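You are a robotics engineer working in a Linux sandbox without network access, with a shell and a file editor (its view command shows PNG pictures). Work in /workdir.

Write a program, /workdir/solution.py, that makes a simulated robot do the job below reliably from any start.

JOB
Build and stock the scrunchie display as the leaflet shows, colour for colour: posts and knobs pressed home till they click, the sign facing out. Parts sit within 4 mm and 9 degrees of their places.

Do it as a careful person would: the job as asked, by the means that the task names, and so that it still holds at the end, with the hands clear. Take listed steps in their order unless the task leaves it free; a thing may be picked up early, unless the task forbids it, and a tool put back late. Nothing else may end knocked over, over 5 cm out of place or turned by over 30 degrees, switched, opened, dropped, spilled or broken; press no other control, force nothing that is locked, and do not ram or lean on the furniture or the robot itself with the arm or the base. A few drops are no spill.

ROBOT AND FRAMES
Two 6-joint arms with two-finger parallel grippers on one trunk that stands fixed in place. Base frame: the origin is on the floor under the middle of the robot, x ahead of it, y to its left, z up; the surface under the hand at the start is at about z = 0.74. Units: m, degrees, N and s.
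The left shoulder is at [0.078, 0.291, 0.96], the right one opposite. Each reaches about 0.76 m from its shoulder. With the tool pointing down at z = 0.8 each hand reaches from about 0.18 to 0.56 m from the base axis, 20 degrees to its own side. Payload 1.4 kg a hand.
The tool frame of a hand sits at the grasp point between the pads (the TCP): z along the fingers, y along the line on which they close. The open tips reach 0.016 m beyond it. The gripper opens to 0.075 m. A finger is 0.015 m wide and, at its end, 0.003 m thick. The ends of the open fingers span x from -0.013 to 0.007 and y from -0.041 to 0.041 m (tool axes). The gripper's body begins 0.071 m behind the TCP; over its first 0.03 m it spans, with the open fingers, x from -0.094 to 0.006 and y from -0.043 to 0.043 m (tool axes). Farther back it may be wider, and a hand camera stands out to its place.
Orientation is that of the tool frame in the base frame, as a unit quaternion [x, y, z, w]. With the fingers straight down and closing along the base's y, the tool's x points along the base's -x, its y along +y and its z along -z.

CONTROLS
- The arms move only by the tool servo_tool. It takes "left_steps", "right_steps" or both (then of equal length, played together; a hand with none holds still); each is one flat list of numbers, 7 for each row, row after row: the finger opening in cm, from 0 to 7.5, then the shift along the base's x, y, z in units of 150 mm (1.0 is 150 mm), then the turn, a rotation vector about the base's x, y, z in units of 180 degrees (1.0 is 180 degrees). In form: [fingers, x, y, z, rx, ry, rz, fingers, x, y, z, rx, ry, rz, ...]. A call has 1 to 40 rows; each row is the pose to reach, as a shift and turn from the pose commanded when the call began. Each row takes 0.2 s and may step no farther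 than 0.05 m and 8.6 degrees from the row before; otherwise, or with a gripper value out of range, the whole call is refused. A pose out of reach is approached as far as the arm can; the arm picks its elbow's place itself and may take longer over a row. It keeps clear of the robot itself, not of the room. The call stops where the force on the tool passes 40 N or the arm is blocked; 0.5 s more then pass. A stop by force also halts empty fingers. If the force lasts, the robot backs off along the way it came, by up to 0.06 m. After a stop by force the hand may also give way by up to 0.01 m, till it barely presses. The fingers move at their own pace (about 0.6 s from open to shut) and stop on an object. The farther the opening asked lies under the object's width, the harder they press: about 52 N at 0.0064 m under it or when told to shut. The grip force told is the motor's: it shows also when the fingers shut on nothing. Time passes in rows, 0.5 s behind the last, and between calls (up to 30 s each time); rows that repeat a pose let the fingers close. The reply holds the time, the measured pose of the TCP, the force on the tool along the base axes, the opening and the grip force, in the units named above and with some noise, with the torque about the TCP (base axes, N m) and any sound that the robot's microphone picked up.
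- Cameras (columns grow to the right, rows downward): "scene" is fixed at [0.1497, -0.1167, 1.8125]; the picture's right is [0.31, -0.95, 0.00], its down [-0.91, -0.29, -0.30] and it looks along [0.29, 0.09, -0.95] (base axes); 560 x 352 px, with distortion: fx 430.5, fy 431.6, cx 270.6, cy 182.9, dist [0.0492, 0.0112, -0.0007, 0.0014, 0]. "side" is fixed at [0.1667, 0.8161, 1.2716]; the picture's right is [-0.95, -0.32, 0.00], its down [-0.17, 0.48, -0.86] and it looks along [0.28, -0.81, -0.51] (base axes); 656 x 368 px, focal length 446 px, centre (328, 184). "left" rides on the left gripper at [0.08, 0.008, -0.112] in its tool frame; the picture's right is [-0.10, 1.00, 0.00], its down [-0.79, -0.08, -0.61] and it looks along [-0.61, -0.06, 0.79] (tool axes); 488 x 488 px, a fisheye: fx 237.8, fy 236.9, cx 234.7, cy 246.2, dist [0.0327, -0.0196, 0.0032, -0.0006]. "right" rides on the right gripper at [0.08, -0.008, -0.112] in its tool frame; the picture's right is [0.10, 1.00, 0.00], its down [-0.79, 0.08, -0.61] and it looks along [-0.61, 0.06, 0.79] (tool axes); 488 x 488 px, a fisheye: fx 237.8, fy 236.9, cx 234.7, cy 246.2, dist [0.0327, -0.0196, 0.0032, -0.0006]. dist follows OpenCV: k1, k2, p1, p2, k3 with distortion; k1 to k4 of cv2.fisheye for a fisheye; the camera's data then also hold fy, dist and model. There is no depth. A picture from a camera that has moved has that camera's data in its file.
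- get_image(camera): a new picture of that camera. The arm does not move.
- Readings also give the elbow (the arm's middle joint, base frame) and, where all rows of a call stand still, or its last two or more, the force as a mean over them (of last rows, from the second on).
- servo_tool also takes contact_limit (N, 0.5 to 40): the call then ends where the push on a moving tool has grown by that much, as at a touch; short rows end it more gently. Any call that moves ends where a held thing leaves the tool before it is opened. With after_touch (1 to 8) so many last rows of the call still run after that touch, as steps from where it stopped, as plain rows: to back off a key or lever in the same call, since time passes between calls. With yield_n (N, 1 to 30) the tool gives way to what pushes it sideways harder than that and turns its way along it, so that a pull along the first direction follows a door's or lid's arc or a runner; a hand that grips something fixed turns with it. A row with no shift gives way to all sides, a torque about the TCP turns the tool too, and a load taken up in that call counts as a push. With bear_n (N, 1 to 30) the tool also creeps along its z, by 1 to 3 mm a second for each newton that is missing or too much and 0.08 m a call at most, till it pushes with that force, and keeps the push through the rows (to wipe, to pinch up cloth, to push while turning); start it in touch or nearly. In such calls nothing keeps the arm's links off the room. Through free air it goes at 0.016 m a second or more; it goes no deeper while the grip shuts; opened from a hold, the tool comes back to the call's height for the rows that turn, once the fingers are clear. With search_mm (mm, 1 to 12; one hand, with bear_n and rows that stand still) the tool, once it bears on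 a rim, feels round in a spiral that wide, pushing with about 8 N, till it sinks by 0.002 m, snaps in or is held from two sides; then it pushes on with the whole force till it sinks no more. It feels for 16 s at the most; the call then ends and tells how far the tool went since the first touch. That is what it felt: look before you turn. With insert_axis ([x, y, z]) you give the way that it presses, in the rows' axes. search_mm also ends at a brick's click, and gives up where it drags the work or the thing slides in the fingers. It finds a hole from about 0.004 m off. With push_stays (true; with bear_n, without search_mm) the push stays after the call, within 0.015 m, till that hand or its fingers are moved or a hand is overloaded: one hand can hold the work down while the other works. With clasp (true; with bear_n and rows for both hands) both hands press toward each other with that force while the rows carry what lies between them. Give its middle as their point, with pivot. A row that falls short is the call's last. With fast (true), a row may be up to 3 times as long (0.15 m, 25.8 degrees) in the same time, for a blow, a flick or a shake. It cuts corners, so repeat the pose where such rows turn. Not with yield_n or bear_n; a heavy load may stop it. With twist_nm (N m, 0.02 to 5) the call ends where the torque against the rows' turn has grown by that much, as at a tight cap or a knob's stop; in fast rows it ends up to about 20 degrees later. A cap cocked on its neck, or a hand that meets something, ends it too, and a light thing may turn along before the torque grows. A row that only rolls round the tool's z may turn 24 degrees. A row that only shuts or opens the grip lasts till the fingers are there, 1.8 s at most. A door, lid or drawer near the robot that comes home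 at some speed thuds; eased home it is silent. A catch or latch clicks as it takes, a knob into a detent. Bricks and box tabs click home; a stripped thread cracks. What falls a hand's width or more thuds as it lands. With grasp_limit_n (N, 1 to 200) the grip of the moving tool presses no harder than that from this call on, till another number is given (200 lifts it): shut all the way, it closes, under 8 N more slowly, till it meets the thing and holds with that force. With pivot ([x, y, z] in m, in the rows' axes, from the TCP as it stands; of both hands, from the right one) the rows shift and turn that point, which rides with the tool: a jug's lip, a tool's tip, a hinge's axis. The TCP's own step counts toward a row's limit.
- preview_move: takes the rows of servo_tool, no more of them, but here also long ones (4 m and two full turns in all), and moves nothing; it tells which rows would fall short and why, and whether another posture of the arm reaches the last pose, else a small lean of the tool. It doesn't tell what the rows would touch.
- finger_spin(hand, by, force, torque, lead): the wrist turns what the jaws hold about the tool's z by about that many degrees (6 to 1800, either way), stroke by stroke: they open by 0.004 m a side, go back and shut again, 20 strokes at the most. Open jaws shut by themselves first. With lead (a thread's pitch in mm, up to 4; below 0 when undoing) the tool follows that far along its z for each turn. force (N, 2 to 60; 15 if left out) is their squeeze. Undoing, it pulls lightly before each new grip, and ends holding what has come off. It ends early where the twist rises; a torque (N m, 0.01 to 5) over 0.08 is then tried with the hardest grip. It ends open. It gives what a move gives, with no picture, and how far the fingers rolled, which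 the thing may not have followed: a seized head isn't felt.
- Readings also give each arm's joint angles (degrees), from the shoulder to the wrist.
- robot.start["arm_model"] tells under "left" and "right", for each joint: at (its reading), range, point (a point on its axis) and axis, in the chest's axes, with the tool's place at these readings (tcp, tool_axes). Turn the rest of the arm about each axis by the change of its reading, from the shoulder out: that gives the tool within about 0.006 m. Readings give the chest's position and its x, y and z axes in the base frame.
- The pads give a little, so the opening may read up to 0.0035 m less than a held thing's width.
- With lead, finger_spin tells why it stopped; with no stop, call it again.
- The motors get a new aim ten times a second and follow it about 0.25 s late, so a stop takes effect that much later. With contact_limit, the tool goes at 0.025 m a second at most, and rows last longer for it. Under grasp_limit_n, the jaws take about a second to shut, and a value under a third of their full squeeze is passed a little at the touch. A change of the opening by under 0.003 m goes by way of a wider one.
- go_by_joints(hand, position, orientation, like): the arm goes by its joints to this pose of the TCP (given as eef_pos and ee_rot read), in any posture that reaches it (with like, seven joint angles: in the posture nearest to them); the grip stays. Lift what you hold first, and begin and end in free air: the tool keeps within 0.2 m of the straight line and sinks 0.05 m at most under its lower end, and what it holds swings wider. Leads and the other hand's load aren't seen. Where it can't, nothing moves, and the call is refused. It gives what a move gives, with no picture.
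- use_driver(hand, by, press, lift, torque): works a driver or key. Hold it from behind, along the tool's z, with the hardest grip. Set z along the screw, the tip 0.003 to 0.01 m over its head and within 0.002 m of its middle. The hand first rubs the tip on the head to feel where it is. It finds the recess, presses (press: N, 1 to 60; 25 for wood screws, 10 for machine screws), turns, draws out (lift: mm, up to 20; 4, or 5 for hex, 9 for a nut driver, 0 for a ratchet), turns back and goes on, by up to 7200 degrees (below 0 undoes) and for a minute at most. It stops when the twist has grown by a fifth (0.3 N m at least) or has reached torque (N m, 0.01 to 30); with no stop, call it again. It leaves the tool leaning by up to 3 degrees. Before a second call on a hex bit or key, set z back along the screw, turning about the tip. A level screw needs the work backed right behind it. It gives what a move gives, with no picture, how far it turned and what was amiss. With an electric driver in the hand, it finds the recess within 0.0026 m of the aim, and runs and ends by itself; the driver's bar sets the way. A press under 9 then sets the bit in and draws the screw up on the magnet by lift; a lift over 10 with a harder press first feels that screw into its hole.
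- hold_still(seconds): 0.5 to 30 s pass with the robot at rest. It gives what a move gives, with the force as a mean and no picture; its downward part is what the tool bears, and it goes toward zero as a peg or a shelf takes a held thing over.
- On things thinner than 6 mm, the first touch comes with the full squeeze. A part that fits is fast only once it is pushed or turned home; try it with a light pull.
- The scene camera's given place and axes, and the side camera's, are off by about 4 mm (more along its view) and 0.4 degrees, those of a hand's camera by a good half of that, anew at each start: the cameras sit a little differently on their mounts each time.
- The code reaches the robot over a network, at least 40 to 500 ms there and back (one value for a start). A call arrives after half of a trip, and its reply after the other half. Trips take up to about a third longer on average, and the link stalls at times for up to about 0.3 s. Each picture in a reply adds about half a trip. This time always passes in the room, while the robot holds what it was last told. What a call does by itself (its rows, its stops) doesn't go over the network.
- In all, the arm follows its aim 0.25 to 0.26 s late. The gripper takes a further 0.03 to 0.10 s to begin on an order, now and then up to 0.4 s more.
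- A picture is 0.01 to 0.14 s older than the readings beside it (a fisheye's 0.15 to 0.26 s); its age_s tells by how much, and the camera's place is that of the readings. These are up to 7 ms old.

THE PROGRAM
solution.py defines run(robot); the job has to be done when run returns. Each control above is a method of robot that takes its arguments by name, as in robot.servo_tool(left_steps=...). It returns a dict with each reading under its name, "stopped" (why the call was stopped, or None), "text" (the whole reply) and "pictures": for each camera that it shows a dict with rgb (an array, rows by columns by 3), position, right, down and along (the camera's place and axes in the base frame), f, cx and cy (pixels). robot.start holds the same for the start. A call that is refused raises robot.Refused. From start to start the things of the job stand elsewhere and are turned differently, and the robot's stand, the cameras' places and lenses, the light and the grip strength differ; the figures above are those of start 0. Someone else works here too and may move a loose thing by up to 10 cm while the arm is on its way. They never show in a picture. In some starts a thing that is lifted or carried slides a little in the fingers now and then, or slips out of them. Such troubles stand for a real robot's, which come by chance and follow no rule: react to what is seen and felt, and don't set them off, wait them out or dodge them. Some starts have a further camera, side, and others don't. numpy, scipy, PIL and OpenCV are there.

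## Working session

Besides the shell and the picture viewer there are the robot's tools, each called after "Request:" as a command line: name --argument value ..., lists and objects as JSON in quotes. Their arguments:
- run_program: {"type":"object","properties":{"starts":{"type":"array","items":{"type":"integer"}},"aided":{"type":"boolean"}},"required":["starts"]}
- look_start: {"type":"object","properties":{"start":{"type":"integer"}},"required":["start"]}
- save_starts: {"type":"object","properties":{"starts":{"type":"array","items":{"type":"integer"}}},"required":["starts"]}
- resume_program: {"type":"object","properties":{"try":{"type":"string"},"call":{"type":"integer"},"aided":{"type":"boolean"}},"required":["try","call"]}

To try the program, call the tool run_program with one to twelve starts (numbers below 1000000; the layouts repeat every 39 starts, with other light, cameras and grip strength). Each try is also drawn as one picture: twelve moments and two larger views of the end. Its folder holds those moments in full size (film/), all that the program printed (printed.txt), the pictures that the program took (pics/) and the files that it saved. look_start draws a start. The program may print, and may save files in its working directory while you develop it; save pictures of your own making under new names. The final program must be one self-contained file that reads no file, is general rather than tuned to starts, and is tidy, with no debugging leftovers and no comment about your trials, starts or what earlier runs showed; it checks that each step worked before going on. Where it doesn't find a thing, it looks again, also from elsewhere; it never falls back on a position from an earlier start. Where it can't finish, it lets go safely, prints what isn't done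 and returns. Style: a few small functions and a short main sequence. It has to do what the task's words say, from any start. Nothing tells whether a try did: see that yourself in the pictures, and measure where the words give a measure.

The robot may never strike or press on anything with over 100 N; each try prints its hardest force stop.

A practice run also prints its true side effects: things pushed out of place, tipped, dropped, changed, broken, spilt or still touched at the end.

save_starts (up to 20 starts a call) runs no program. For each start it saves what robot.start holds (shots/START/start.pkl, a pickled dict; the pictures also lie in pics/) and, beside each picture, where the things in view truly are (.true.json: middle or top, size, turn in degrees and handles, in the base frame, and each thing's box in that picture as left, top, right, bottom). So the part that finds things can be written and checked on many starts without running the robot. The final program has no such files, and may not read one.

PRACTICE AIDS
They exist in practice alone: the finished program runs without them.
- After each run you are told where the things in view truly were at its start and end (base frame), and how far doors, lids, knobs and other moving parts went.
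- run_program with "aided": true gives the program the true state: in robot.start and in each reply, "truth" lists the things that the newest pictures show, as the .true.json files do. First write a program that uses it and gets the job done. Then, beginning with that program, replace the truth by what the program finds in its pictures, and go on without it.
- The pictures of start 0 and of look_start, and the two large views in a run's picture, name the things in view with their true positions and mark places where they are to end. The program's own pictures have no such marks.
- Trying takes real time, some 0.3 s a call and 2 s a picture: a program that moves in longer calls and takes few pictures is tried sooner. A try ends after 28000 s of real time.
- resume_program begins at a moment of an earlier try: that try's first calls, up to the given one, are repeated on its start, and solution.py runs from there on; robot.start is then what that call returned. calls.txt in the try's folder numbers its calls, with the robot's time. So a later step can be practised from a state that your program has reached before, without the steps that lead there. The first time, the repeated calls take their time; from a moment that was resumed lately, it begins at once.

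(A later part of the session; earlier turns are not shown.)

```bash
cd /workdir; sed -n 620,1180p dev/lib.py
```

```text
            if thing:
                thing.support, thing.in_view = share[shows].sum() / max(shows.sum(), 1), shows.mean()


# ---------------------------------------------------------------- room to move

def finger_balls():
    """Balls (x, y, z, radius) that fill one finger; y counts from its pad."""
    level, far, thick = np.array([[-0.062, -0.09, 0.027], [-0.048, -0.07, 0.02], [-0.03, -0.046, 0.013],
                                  [-0.014, -0.03, 0.0064], [0, -0.018, 0.004], [0.016, -0.005, 0.003]]).T
    balls = [(-0.003, 0.0015, 0.0145, 0.0015)]
    for z in (0.0108, 0.005, -0.001, -0.008, -0.017, -0.028, -0.042, -0.06):
        r, back = np.interp(z, level, thick) / 2, np.interp(z, level, far)
        count = 1 + int(np.ceil((0.007 - back - 2 * r) / max(1.6 * r, 0.009)))
        balls += [(x, r, z, r) for x in np.linspace(0.007 - r, back + r, count)]
    return np.array(balls)


FINGER_BALLS = finger_balls()
BODY_BALLS = np.array([(x, y, -0.083, 0.013) for x in np.linspace(-0.083, -0.005, 6) for y in np.linspace(-0.032, 0.032, 5)]
                      + [(-0.044, 0, -0.125, 0.05), (-0.044, 0, -0.166, 0.05), (-0.09, 0, -0.166, 0.045),
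                         (0.02, 0, -0.125, 0.02), (0.05, 0, -0.128, 0.02), (0.088, 0, -0.123, 0.024)])
LINE_OF_SIGHT = np.linspace([0.08, 0, -0.112], [0.04, 0, 0.04], 12)
LEAFLET_HALF = np.array([0.03, 0.215, 0.16])
LEAFLET_ON_MAT = pose([0.085, 0, 0.006], turn(Y, 30)) @ pose(LEAFLET_HALF * [1, 0, 1])
RACK_ON_MAT = pose([0.025, 0.039, 0.016], turn(Z, -90))
RACK_SEATS, SIGN_BY_RACK = (-0.06, 0, 0.06), pose([0.165, 0, 0.016])


def solids(world):
    """All that is in the way, each with the gap that the hand must keep from it."""
    mat = world.where(world.one("mat"))
    found = [(pose([0, 0, TABLE_Z - 0.1]), [2, 2, 0.1], False, 0), (mat @ LEAFLET_ON_MAT, LEAFLET_HALF, False, 0.012)]
    return found + [(*thing.solid(world.where(thing)),
                     0 if thing.kind in ("mat", "plinth") or thing.fitted and thing.kind == "ring" else 0.003)
                    for thing in world.things if not thing.held]


def distance_to(points, frame, half, is_round):
    local = abs(place(inverse(frame), points))
    if is_round:
        local[..., 0], local[..., 1] = np.hypot(local[..., 0], local[..., 1]), 0
    return np.linalg.norm(np.maximum(local - half, 0), axis=-1)


def load_balls(world, thing):
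    """Balls that stand for a held thing, in the tool's frame."""
    frame, half, is_round = thing.solid(world.own_pose(thing))
    r = half.min()
    grid = np.stack(np.meshgrid(*[np.linspace(r - h, h - r, int(np.ceil((h - r) / 0.006)) + 1) for h in half]), -1)
    grid = grid[np.hypot(grid[..., 0], grid[..., 1]) <= (half[0] - r + 1e-4 if is_round else 1)]
    return np.c_[place(frame, grid), np.full(len(grid), r)]


def gaps(world, arm, joints, opening, load=None):
    """For a stack of joint angles: by how much the arm keeps more than the needed gap from each solid."""
    finger = FINGER_BALLS + [0, opening / 2, 0, 0]
    balls = np.vstack([finger, finger * [1, -1, 1, 1], BODY_BALLS] + ([load_balls(world, load)] if load else []))
    tools, (read, links, _) = arm.tools_at(joints), forward(arm.side, joints)
    forearm = np.stack([links[:, 3] + share * (links[:, 2] - links[:, 3]) for share in (0, 0.2, 0.4, 0.6)], 1)
    points, radii = np.hstack([place(tools, balls[:, :3]), forearm]), np.r_[balls[:, 3], [0.045] * 4]
    room = [(distance_to(points, *shape) - radii).min(1) - gap for *shape, gap in solids(world)]
    hand, sight = np.hstack([place(tools, balls[:, :3]), place(read, balls[:, :3])]), place(tools, LINE_OF_SIGHT)
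    room += [(distance_to(hand, *STAND) - np.tile(balls[:, 3], 2)).min(1) - 0.004,
             np.maximum(distance_to(sight, *STAND).min(1) - 0.008, -0.0005)]
    return np.stack(room, 1)


def stroke_cost(world, arm, tools, rise, opening):
    """How awkward it is to come straight down to each of these tool poses from rise above (inf: impossible)."""
    heights = np.linspace(0, rise, 2 + int(rise / 0.03))
    joints, spare = arm.joints_for(pose(heights[:, None, None] * Z) @ tools.reshape(-1, 4, 4))
    spare = spare.min(0)
    cost, able = np.full(len(spare), np.inf), spare > 0.5
    if able.any():
        room, spare = np.min([gaps(world, arm, level[able], opening) for level in joints], 0), spare[able]
        cost[able] = (3 * np.sum(np.maximum(1 - room / 0.015, 0) ** 2, 1) + 3 * np.maximum(1 - spare / 15, 0) ** 2
                      + np.sum(((joints[0, able, 4:] - [90, 0]) / [40, 165]) ** 2, 1) + 10 * np.maximum(3 - spare, 0)
                      + np.where(room.min(1) > -0.003, 10000 * np.maximum(-room.min(1), 0), np.inf))
    return cost.reshape(tools.shape[:-2])


# ---------------------------------------------------------------- choosing a grasp

PAD = np.array([-0.001, 0, 0.008])
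SPINS = pose(rotation=turn(Z, np.arange(0, 360, 10)))
OPENING = {"ring": 0.073, "knob": 0.048, "post": 0.04, "sign": 0.03}
WIDTH = {"ring": 0.053, "knob": 0.026, "post": 0.0145, "sign": 0.0045}
SQUEEZE = {"ring": 8, "knob": 200, "post": 200, "sign": 10}
NOSE = {"post": TENON, "ring": RING_HALF, "knob": KNOB_HALF, "sign": SIGN_HALF[2]}
HOVER, SIGN_TIP = 0.05, 7
# The tips at which a fallen knob rests, and by how much it is turned back from each: onto its side, or so nearly
# upright that it falls the rest of the way. Its pose is counted as if that turn stood it up.
TURN_BACK = {98: 80, 135: 40, 180: 82}


def tip_of(thing, frame):
    """By how many degrees a fallen knob is to be turned back; 0 for anything else."""
    return np.degrees(np.arccos(frame[2, 2])) if thing.kind == "knob" and frame[2, 2] < 0.85 else 0


def grasps(thing):
    """Ways to hold a part: poses of the tool in the part's frame, and how awkward each is."""
    if thing.kind == "sign":
        ways = [(pose([x, 0, 0.013], tool_rotation(side, tilt)), abs(x) * 20 + ((tilt - 25) / 50) ** 2)
                for x, side, tilt in product((-0.028, -0.016, -0.005, 0.005, 0.016, 0.028), (0, 180), range(-30, 61, 10))]
    elif thing.kind == "post":
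        ways = [(pose(height * Z, tool_rotation(0, tilt)) @ pose([0.004, 0, 0.008]), ((tilt - 35) / 30) ** 2 + 30 * height)
                for height, tilt in product((0.03, 0.04, 0.055, 0.07), (5, 20, 35, 45))
                if height < POST_LENGTH[thing.label] - TENON - PEG]
    else:
        tilts = (-15, 0, 15, 30, 42) + (-85, -70, -55, -40, -30, 55, 70, 85) * (thing.kind == "knob")
        ways = [(pose(rotation=tool_rotation(0, tilt)), min(((tilt - 15) / 22) ** 2, 3)) for tilt in tilts]
    return np.array([way @ pose(-PAD) for way, _ in ways]), np.array([cost for _, cost in ways])


def pick_turns(thing, start):
    """How the hand may be turned against a grasp when taking a part at start, and how awkward each turn is. The round
    parts allow any spin, a lying knob may be taken a little askew, and the sign lets itself be tipped in its holder."""
    if thing.kind == "sign":
        in_holder = thing.parent and start[2, 3] > MAT_Z + SIGN_HALF[2] + 0.001
        angles, top = np.arange(-25, 26, 5) if in_holder else np.zeros(1), pose(SIGN_HALF * Z)
        return top @ pose(rotation=turn(X, angles)) @ inverse(top), (angles / 7) ** 2
    angles = np.arange(-36, 37, 12) if tip_of(thing, start) else np.zeros(1)
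    turns = pose(rotation=turn(start[2, :3], angles))[:, None] @ SPINS
    return turns.reshape(-1, 4, 4), np.repeat((angles / 10) ** 2, len(SPINS))


def pick_costs(world, thing, start):
    """The cost of taking a part at start, for each arm, turn and hold. What has just been tried in vain costs more."""
    (holds, awkward), (turns, strain) = grasps(thing), pick_turns(thing, start)
    picks = start @ turns[:, None] @ holds
    slanting = 8 * abs(picks[..., 2, 1]) * (thing.kind != "sign")
    stale = sum(3 * ramp(np.linalg.norm((picks - tool) * [1, 1, 1, 25], axis=(2, 3)), 0.9, 0.3) for tool in world.grasps_tried)
    return np.array([stroke_cost(world, arm, picks, HOVER, OPENING[thing.kind]) + 0.7 * parked(arm)
                     for arm in world.arms.values()]) + strain[:, None] + awkward + slanting + stale


def low_corner(holds):
    """The sign goes into its slot with the lower corner first that is nearer to the fingers.
    For each hold: a frame at that corner, whose x points off the sign's end."""
    ends = np.sign(place(holds, [PAD])[..., 0, 0])
    return pose(rotation=turn(Z, 90 - 90 * ends)) @ pose(SIGN_HALF * [1, 0, -1])


def put_options(world, arm, thing, goal, rise, holds):
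    """Tool poses (option, hold) from which a part gets to its goal, and their costs.
    A ring on a post may be let go a little above its seat, where the hand has no room to follow it."""
    turns = SPINS[:1] if thing.kind == "sign" else SPINS
    early = (0, 0.01, 0.02) if thing.kind == "ring" and rise > 0.04 else (0,)
    tools = [shifted(goal, height * Z) @ turns[:, None] @ holds for height in early]
    costs = [stroke_cost(world, arm, level, rise - height, WIDTH[thing.kind] + 0.01) + 250 * height
             for level, height in zip(tools, early)]
    if thing.kind == "sign" and rise > 0.03:
        corner = low_corner(holds)
        tipped = goal @ corner @ pose(0.003 * Z, turn(Y, SIGN_TIP)) @ inverse(corner) @ holds
        costs = np.maximum(costs[0], stroke_cost(world, arm, tipped, 0.012, WIDTH["sign"]))
    return np.vstack(tools), np.vstack(costs)


def put_costs(world, thing, goal, rise):
    """The cost of lowering a part by rise to its goal, for each arm and hold."""
    holds = grasps(thing)[0]
    return np.array([put_options(world, arm, thing, goal, rise, holds)[1].min(0, keepdims=True) for arm in world.arms.values()])


def free_spots(world, thing, near):
    """Places on the mat where a part could be set down, the roomiest and nearest first."""
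    mat, radius = world.where(world.one("mat")), thing.solid(pose())[1][0]
    grid = lattice(np.arange(-0.245, 0.04, 0.02), np.arange(-0.31, 0.32, 0.02), [MAT_HALF[2] + NOSE[thing.kind]])
    spots, chosen = place(mat, grid).reshape(-1, 3), []
    room = np.min([distance_to(spots, *shape) for *shape, _ in solids(world)[1:] if shape[1] is not MAT_HALF], 0) - radius
    for k in np.argsort(np.linalg.norm(spots - near, axis=1) - 4 * np.minimum(room, 0.045)):
        if room[k] > 0.015 and all(np.linalg.norm(spots[k] - other) > 0.07 for other in chosen):
            chosen.append(spots[k])
    return chosen[:10]


def ways_to_rest(thing, frame):
    """The rotations in which a part that has this pose could be set down without being turned over."""
    if thing.kind == "sign" or tip_of(thing, frame):
        return turn(Z, np.arange(0, 360, 30)) @ turn(Y, tip_of(thing, frame))
    return [np.eye(3)]


Move = namedtuple("Move", "cost thing arm turn hold goal")


def cheapest_move(world, thing, goal, costs):
    arm, spin, hold = np.unravel_index(costs.argmin(), costs.shape)
    return Move(costs.min(), thing, list(world.arms.values())[arm], pick_turns(thing, world.where(thing))[0][spin],
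                grasps(thing)[0][hold], goal)


def plan_move(world, parts, goal, rise):
    """The best move that takes one of these parts to the goal or, where that is awkward, to a stop on the way there."""
    putting = put_costs(world, parts[0], goal, rise)
    picking = {part: pick_costs(world, part, world.where(part)) for part in parts}
    moves = [cheapest_move(world, part, goal, picking[part] + putting) for part in parts]
    for part in [part for part in parts if part.kind != "post"]:
        for spot in free_spots(world, part, goal[:3, 3] * [0, 1, 1] + 0.35 * X):
            if min(move.cost for move in moves) < max(16, picking[part].min() + 11) or picking[part].min() == np.inf:
                break
            for stop in (pose(spot, rotation) for rotation in ways_to_rest(part, world.where(part))):
                costs = picking[part] + put_costs(world, part, stop, 0.025) + 4
                if np.isfinite(costs.min()):
                    moves.append(cheapest_move(world, part, stop, costs + np.min(pick_costs(world, part, stop) + putting)))
    return min(moves, key=lambda move: move.cost)


def parking(arm):
    return pose([0.2, 0.5 * arm.side, 0.98], tool_rotation(45 * arm.side, 10))


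def parked(arm):
    return apart(arm.tool(), parking(arm)) < 0.06


# ---------------------------------------------------------------- finding things

# Colours as warmth, greenness and brightness (logarithms), counted from the mat's colour in the same picture.
TINT = np.array([[1, 0, -1], [-0.5, 1, -0.5], [1 / 3, 1 / 3, 1 / 3]], np.float32)
RING_TINTS = {"pink": (0.36, -0.24, -0.25), "gold": (1.05, 0.24, -0.48), "green": (0.32, 0.1, -0.75),
              "cream": (0.21, -0.01, -0.08), "teal": (-1.0, 0.4, -0.6), "red": (1.1, -0.7, -0.9)}
WALNUT, WALNUT_SHEEN, PALE_WOOD = (0.48, -0.075, -0.8), (0.3, -0.08, -0.42), (0.44, 0.02, -0.1)
CELL = 0.002


def ramp(values, low, high):
    return np.float32(np.clip((values - low) / (high - low), 0, 1))


def tints_of(picture):
    return np.log(picture["rgb"].astype(np.float32) + 12) @ TINT.T


def unlike(tints, tint, shade=0.3):
    """Distance between colours; about 1 is the spread of one material under changing light."""
    tint = np.float32(tint)
    return np.linalg.norm((tints - tint) / (np.float32([0.1, 0.04, shade]) + 0.15 * abs(tint)), axis=-1)


def lattice(*axes):
    return np.stack(np.meshgrid(*axes, indexing="ij"), -1).squeeze()


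class PlanView:
    """A picture redrawn as seen from above, for what lies at the given height."""

    def __init__(self, world, name, picture, height, centre=(0.5, 0), half=(0.4, 0.72)):
        camera, mat = world.camera(name, picture), world.where(world.one("mat"))
        hidden, tints = world.hidden(name, picture), tints_of(picture)
        page = lattice([-1], *[np.linspace(-1, 1, 6)] * 2).reshape(-1, 3) * LEAFLET_HALF
        cover(hidden, project(picture, camera, place(mat @ LEAFLET_ON_MAT, page)))
        pixels = project(picture, camera, place(mat, lattice(np.linspace(-1, 0.25, 60), np.linspace(-1, 1, 120), [1]) * MAT_HALF))
        seen = sample(tints, pixels)[sample(hidden, pixels, 1) == 0]
        seen = seen[seen[:, 0] <= np.median(seen[:, 0])]
        tints -= np.median(seen[seen[:, 2] >= np.median(seen[:, 2])], 0)

        self.points = lattice(*[np.arange(mid - reach, mid + reach, CELL) for mid, reach in zip(centre, half)], [height])
        pixels, local = project(picture, camera, self.points), place(inverse(mat), self.points)
        self.tints = sample(tints, pixels)
        self.shows = np.float32((sample(hidden, pixels, 1) == 0) & ~behind_stand(self.points, camera))
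        self.on_mat = np.all(abs(local[..., :2]) < MAT_HALF[:2], -1)
        self.on_table = (local[..., 0] > -MAT_HALF[0] - 0.015) & (unit(camera[:3, 3] - self.points)[..., 2] > 0.6)
        self.bare = ramp(np.where(self.on_mat, unlike(self.tints, (0, 0, -0.15), 0.5), unlike(self.tints, PALE_WOOD, 0.5)), 2, 1.2)

    def at(self, image, points):
        return sample(image, (points[None, :, 1::-1] - self.points[0, 0, 1::-1]) / CELL)[0]
< truncated lines 270-286 >
...yaws):
        """Where, and how well, a pattern of weighted rectangles (centre, half sizes, weight) fits a score."""
        reach = max(np.linalg.norm(np.abs(centre) + half) for centre, half, _ in patches) // CELL + 1
        cells, fits = lattice(*[np.arange(-reach, reach + 1) * CELL] * 2), []
        for yaw in yaws:
            masks = [np.all(abs(cells @ turn(Z, yaw)[:2, :2] - centre) < half, -1) for centre, half, _ in patches]
            kernel = np.float32(sum(patch[2] * mask / mask.sum() for patch, mask in zip(patches, masks)))
            fit = cv2.filter2D((score - 0.5) * self.shows, -1, kernel, borderType=cv2.BORDER_CONSTANT)
            fits.append((fit.max(), pose(self.points.reshape(-1, 3)[fit.argmax()], turn(Z, yaw))))
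        return max(fits, key=lambda entry: entry[0])


def block_pattern(half, rim):
    """A rectangle against the band round it; a perfect fit scores 1."""
    inner, outer = np.prod(half[:2]), np.prod(half[:2] + rim)
    return [((0, 0), half[:2], 1 + inner / (outer - inner)), ((0, 0), half[:2] + rim, -outer / (outer - inner))]


def find_mat(view):
    """The mat lies along the table's near edge: wood beside it, and none on it or beyond that edge."""
    near, side = MAT_HALF[:2]
    patches = [(RACK_ON_MAT[:2, 3], RACK_HALF[1::-1], 0.6)]
    for way in (1, -1):
        patches += [((0.12 - near, way * (side + 0.015)), (0.13, 0.015), 0.5), ((0.12 - near, way * (side - 0.015)), (0.13, 0.015), -0.5),
                    ((0.02 - near, way * (side + 0.04)), (0.03, 0.04), 0.25), ((-0.04 - near, way * (side + 0.04)), (0.03, 0.04), -0.25),
                    (RACK_ON_MAT[:2, 3] + [0.028 * way, 0], (0.01, RACK_HALF[0]), -0.3)]
    wood = ramp(view.tints[..., 0], 0.18, 0.32) * ramp(view.tints[..., 2], -0.7, -0.4)
    return view.best_pose(wood, patches, np.arange(-6, 6.1, 1.5))


def find_plinth(view):
    """The plinth is the large block of dark wood; its slot and holes tell its front from its back."""
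    wood = np.maximum(view.likeness(WALNUT), view.likeness(WALNUT_SHEEN)) * view.on_table
    fit, frame = view.best_pose(wood, block_pattern(PLINTH_HALF, 0.015), np.arange(0, 180, 4))
    dark = np.array([[x, HOLE_Y, 0] for x in HOLE_X.values()] + [[x, SLOT_Y, 0] for x in np.linspace(-0.035, 0.035, 5)])
    depth = cv2.erode(view.tints[..., 2], np.ones((5, 5)))
    return fit, min((frame, frame @ pose(rotation=turn(Z, 180))), key=lambda way: view.at(depth, place(way, dark)).sum())


def find_rings(view):
    """Scrunchies: pleats all the way round, one colour, a hole, and bare ground about them."""
    slopes = np.dstack([cv2.Sobel(view.tints[..., 2], -1, *order, scale=1 / 8) for order in ((0, 1), (1, 0))])
    pleats = abs(np.einsum("kijc,kc->kij", view.around(slopes, 0.0175, 36), np.float32(np.cross(Z, spokes(36))[:, :2])))
    pleats = np.sort(pleats.reshape(6, 6, *view.shows.shape).mean(1), 0)[:3].mean(0)
    weights = np.float32([1, 2.5, 0.5])
    soft = cv2.GaussianBlur(view.tints, (0, 0), 1.0) * weights
    tube = view.around(soft, 0.018)
    tint = tube.mean(0)
    mottle = np.linalg.norm((tube - tint)[..., :2], axis=-1).mean(0)
    rim = np.sort(np.linalg.norm(view.around(soft, 0.034) - tint, axis=-1), 0)[2:8].mean(0)
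    score = np.sqrt(pleats) * (rim + 0.3 * np.linalg.norm(soft - tint, axis=-1)) / (mottle + 0.1)
    misfits = np.stack([unlike(tint / weights, known) for known in RING_TINTS.values()], -1)
    score *= ramp(view.around(view.bare, 0.038).mean(0), 0.3, 0.75) * ramp(misfits.min(-1), 3, 1.5)
    return [(sure, view.points[cell], "ring", list(RING_TINTS)[misfits[cell].argmin()])
            for sure, cell in view.peaks(score, 0.2, RING_R)]


def find_knobs(view):
    """Knobs: small round patches of dark wood that stand out from the ground on every side."""
    soft = cv2.GaussianBlur(view.tints, (0, 0), 1.0)
    inside = view.around(soft, 0.007).mean(0)
    outside = view.around(soft, 0.02)
    rim = np.sort(outside[..., 2] - inside[..., 2] + abs(outside[..., 0] - inside[..., 0]), 0)[1:6].mean(0)
    wood = np.maximum(view.likeness(WALNUT), ramp(view.tints[..., 2], -0.9, -1.3) * ramp(view.tints[..., 1], 0.05, -0.03))
    score = ramp(rim, 0.1, 0.7) * view.around(wood, 0.0095).mean(0)
    score *= ramp(view.around(view.bare, 0.022).mean(0), 0.3, 0.7)
    return [(sure, view.points[cell], "knob", None) for sure, cell in view.peaks(score, 0.27, KNOB_R)]


def find_clutter(view):
    """Poses and half sizes of the larger things that stand on the table beside the mat."""
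    other = np.uint8((view.bare < 0.5) & (view.shows > 0) & view.on_table & ~view.on_mat)
    other = cv2.morphologyEx(cv2.morphologyEx(other, cv2.MORPH_CLOSE, np.ones((5, 5))), cv2.MORPH_OPEN, np.ones((29, 29)))
    boxes = [cv2.minAreaRect(shape) for shape in cv2.findContours(other, cv2.RETR_EXTERNAL, cv2.CHAIN_APPROX_SIMPLE)[0]]
    return [(pose(view.points[round(row), round(column)] * [1, 1, 0] + TABLE_Z * Z, turn(Z, -angle)),
             np.array([long * CELL / 2, wide * CELL / 2, 0.025])) for (column, row), (wide, long), angle in boxes]


# ---------------------------------------------------------------- moving

class Setback(Exception):
    """A step did not work; it may be tried again."""


def play(world, arm, path, **options):
    """Runs one row for each set of joint angles, leading every joint by what its friction holds it back."""
    last, start = arm.joints, arm.command
    lead, rows = joints_for(arm.side, start)[0] - last, []
    for joints in path:
        lead, last = np.clip(lead + 8 * (joints - last), -FRICTION, FRICTION), joints
        before, arm.command = arm.command, forward(arm.side, joints + lead)[0]
        way = twist_between(before, arm.command)
        count = 1 + int(np.max(np.linalg.norm(way.reshape(2, 3), axis=1) / [0.048, 0.145]))
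        for k in range(1, count + 1):
            step = twist_between(start, nudged(before, way * k / count))
            rows += [100 * arm.grip, *step[:3] / 0.15, *step[3:] / np.pi]
    return servo(world, arm, rows, **options)


def servo(world, arm, rows, **options):
    reply = world.call("servo_tool", **{arm.name + "_steps": [float(value) for value in rows]}, **options)
    fell_short = "out of reach" in reply["text"] and apart(arm.command, arm.read_tool) > 0.008
    if reply["stopped"] or fell_short or "commanded pose is now the measured" in reply["text"]:
        arm.command = arm.read_tool
    return reply


def stay(world, arm, count=1, **options):
    return servo(world, arm, [100 * arm.grip, 0, 0, 0, 0, 0, 0] * count, **options)


def set_grip(world, arm, opening, **options):
    arm.grip = opening
    return stay(world, arm, 2, **options)


def glide(world, arm, *goals, step=0.015, **options):
    """Goes in straight lines through the goals, and slows down before each."""
    tools = [arm.tool()]
    for goal in goals:
        start, way = tools[-1], twist_between(tools[-1], goal)
        count = 1 + int(max(np.linalg.norm(way[:3]) / step, np.linalg.norm(way[3:]) / 0.08))
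        tools += [nudged(start, way * min(1, k / (count + 0.3))) for k in range(1, count + 3)]
    return play(world, arm, arm.joints_for(np.array(tools[1:]))[0], **options)


def arrive(world, arm, goal, tolerance=0.0015, tries=3):
    """Takes out what the joints' friction has left between the tool and its goal."""
    aim = goal
    for _ in range(tries):
        miss = twist_between(arm.tool(), goal)
        if np.linalg.norm(miss * [1, 1, 0.7, 0.05, 0.05, 0.05]) < tolerance:
            return
        aim = nudged(aim, 0.7 * miss)
        glide(world, arm, aim)


def come_down(world, arm, target, height):
    """Comes down by height to where the readings should be target, with every joint arriving from the same side
    each time, so that what friction leaves of a miss is the same each time too."""
    path = joints_for(arm.side, pose(np.arange(height, -0.001, -0.0025)[:, None] * Z) @ target)[0]
    aside = path[0] + np.where(path[0] - path[-1] < -0.001, -0.5, 0.5)
    play(world, arm, [(arm.joints + path[0]) / 2, path[0], aside, aside, *path, path[-1]])


def feel_forward(world, arm, start, nose, way):
    """From where the readings are start, sets the nose on what lies 5 mm below, bears on it lightly and rubs it along way.
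    Each joint is given what it yields under that push, or else the soft wrist would let the nose run off."""
    along, down, push = (np.interp(range(23), [0, 1, 4, 18, 20], stages)[:, None] for stages in
                         ([0, 0, 0, 0.012, 0.012], [0.003, 0.006, 0.006, 0.006, 0.006], [0, 0, 4, 4, 7]))
    path = joints_for(arm.side, pose(along * way - down * Z) @ start)[0]
    tool, points, axes = forward(arm.side, path[0])
    play(world, arm, path - push * np.cross(axes, place(tool, nose) - points)[:, 2] / STIFFNESS)


def bear_down(world, arm, depth, force):
    """Goes straight down by depth, pushes there till the push has grown by force, and eases off again."""
    drops = np.arange(1, min(38, (depth + 0.002 * force) / 0.003)) * 0.003
    if not play(world, arm, joints_for(arm.side, pose(-drops[:, None] * Z) @ arm.read_tool)[0], contact_limit=force)["stopped"]:
        play(world, arm, [arm.joints])


def joint_line(arm, start, end):
    """Evenly spaced joint angles from start to end, close enough to be rows."""
    tools = forward(arm.side, np.linspace(start, end, 9))[0]
    pace = max(np.max(abs(np.linalg.norm(twist_between(a, b).reshape(2, 3), axis=1)) / [0.034, 0.11])
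               for a, b in zip(tools, tools[1:]))
    return np.linspace(start, end, 2 + int(8 * pace))[1:]


def route(world, arm, goal):
    """Joint angles along a short way to the goal that keeps well clear of everything."""
    def raised(tool, height):
        """The tool goes straight up while that is comfortable, and the shoulder lifts it the rest of the way."""
        lifts = np.linspace(0, max(0, height - tool[2, 3]), 12)
        joints, spare = arm.joints_for(pose(lifts[:, None] * Z) @ tool)
        last = np.flatnonzero(spare >= min(6, spare[0]))[-1]
        joints[last, 1] -= np.degrees((lifts[-1] - lifts[last]) / np.linalg.norm((tool[:3, 3] - arm_base(arm.side))[:2]))
        return np.clip(joints[last], JOINT_LOW + [2, 2, 10, 2, 2, 2], JOINT_HIGH - 2)

    start, ways = arm.tool(), []
    for height in (0, 0.83, 0.86, 0.89, 0.92, 0.95, 0.98, 1.02, 1.06):
        stops = [arm.joints, raised(start, height), raised(goal, height), raised(goal, 0)]
        way = np.vstack([joint_line(arm, a, b) for a, b in zip(stops, stops[1:])])
        fine = np.vstack([way, (way[1:] + way[:-1]) / 2])
        room = gaps(world, arm, fine, max(arm.opening, arm.grip), world.load(arm)).min(1)
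        places = arm.tools_at(fine)[:, :3, 3]
        away = np.min([np.linalg.norm((places - end[:3, 3])[:, :2], axis=1) for end in (start, goal)], 0)
        ways.append((np.min(room - np.minimum(0.4 * away, 0.025)), way))
        if ways[-1][0] > 0:
            break
    margin, way = max(ways, key=lambda entry: entry[0])
    if margin < -0.02:
        raise Setback("no free way for the arm")
    return way


def travel(world, arm, goal):
    """Goes through free air to the goal; where a row has fallen short, the way is planned anew from there."""
    for _ in range(3):
        way = route(world, arm, goal)
        for part in np.array_split(way, 1 + len(way) // 24):
            if stopped := play(world, arm, [*part, *[part[-1]] * 3])["stopped"]:
                raise Setback(f"the {arm.name} arm stopped on its way: {stopped}")
            if apart(arm.read_tool, forward(arm.side, part[-1])[0]) > 0.015:
                arm.command = arm.read_tool
                break
        else:
            return
    raise Setback(f"the {arm.name} arm does not get there")


def lift_clear(world, arm):
    """Goes straight up till the hand and what it holds are free of everything."""
    tools = pose(np.arange(0.02, 0.12, 0.01)[:, None] * Z) @ arm.tool()
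    joints, spare = arm.joints_for(tools)
    room = np.minimum(gaps(world, arm, joints, arm.opening, world.load(arm)).min(1), 0.008)
    glide(world, arm, tools[np.argmax(room + np.minimum(spare - 3, 0))])


def park(world, arm):
    if not parked(arm):
        travel(world, arm, parking(arm))


def make_room(world, arm):
    park(world, next(other for other in world.arms.values() if other is not arm))


# ---------------------------------------------------------------- keeping track of the things

NEAR_HALF = dict(centre=(0.43, 0), half=(0.31, 0.68))


def resting_pose(world, kind, point):
    """How a loose part lies at this place: on the mat, on the table or, for a ring, leaning on the mat's edge."""
    mat = world.where(world.one("mat"))
    aside = place(inverse(mat), point)[1]
    beyond = abs(aside) - MAT_HALF[1]
    if kind == "knob":
        return pose([*point[:2], (MAT_Z if beyond < 0.003 else TABLE_Z) + KNOB_HALF])
    lean = np.interp(beyond, [-0.005, 0.004, 0.012, 0.022, 0.03], [0, 29, 22, 16, 0])
    height = np.interp(beyond, [0, 0.022, 0.03], [MAT_Z, TABLE_Z + 0.005, TABLE_Z]) + RING_HALF
    return pose([*point[:2], height], mat[:3, :3] @ turn(X, -np.sign(aside) * lean))


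def loose_parts(world):
    return [thing for thing in world.things if thing.kind in ("ring", "knob") and not thing.parent]


def still_needed(world, kind, label):
    return sum(step[:2] == (kind, label) for step in steps()) - sum(part.fitted for part in world.all(kind, label))


def sightings(world, view):
    """The rings and knobs in a view that are of a sort still needed and no piece of something else, the surest first."""
    taken = [(*thing.solid(world.where(thing)), 0.01) for thing in world.things
             if thing.kind in ("rack", "holder", "clutter", "plinth") or thing.kind == "sign" and not thing.held]
    found = []
    for sure, point, kind, label in sorted(find_rings(view) + find_knobs(view), key=lambda seen: -seen[0]):
        if still_needed(world, kind, label) and all(distance_to(point, *shape) > gap for *shape, gap in taken):
            taken.append((pose(point), HALF_SIZES[kind], True, HALF_SIZES["knob"][0] - 0.005))
            found.append((sure, point, kind, label))
    return found


def notice(world, name, picture, certain=None, **region):
    """Brings the list of loose rings and knobs up to date with what a picture shows; one may be certain to be there."""
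    view, known = PlanView(world, name, picture, MAT_Z + 0.009, **region), loose_parts(world)
    for sure, point, kind, label in sightings(world, view):
        sight = point - world.camera(name, picture)[:3, 3]
        point = point + sight / sight[2] * (resting_pose(world, kind, point)[2, 3] - point[2])
        same = [thing for thing in known if thing.kind == kind and np.linalg.norm((world.where(thing)[:3, 3] - point)[:2]) < 0.025]
        thing = same[0] if same else world.add(kind, pose(point), spread(0), label)
        if same:
            known.remove(thing)
```

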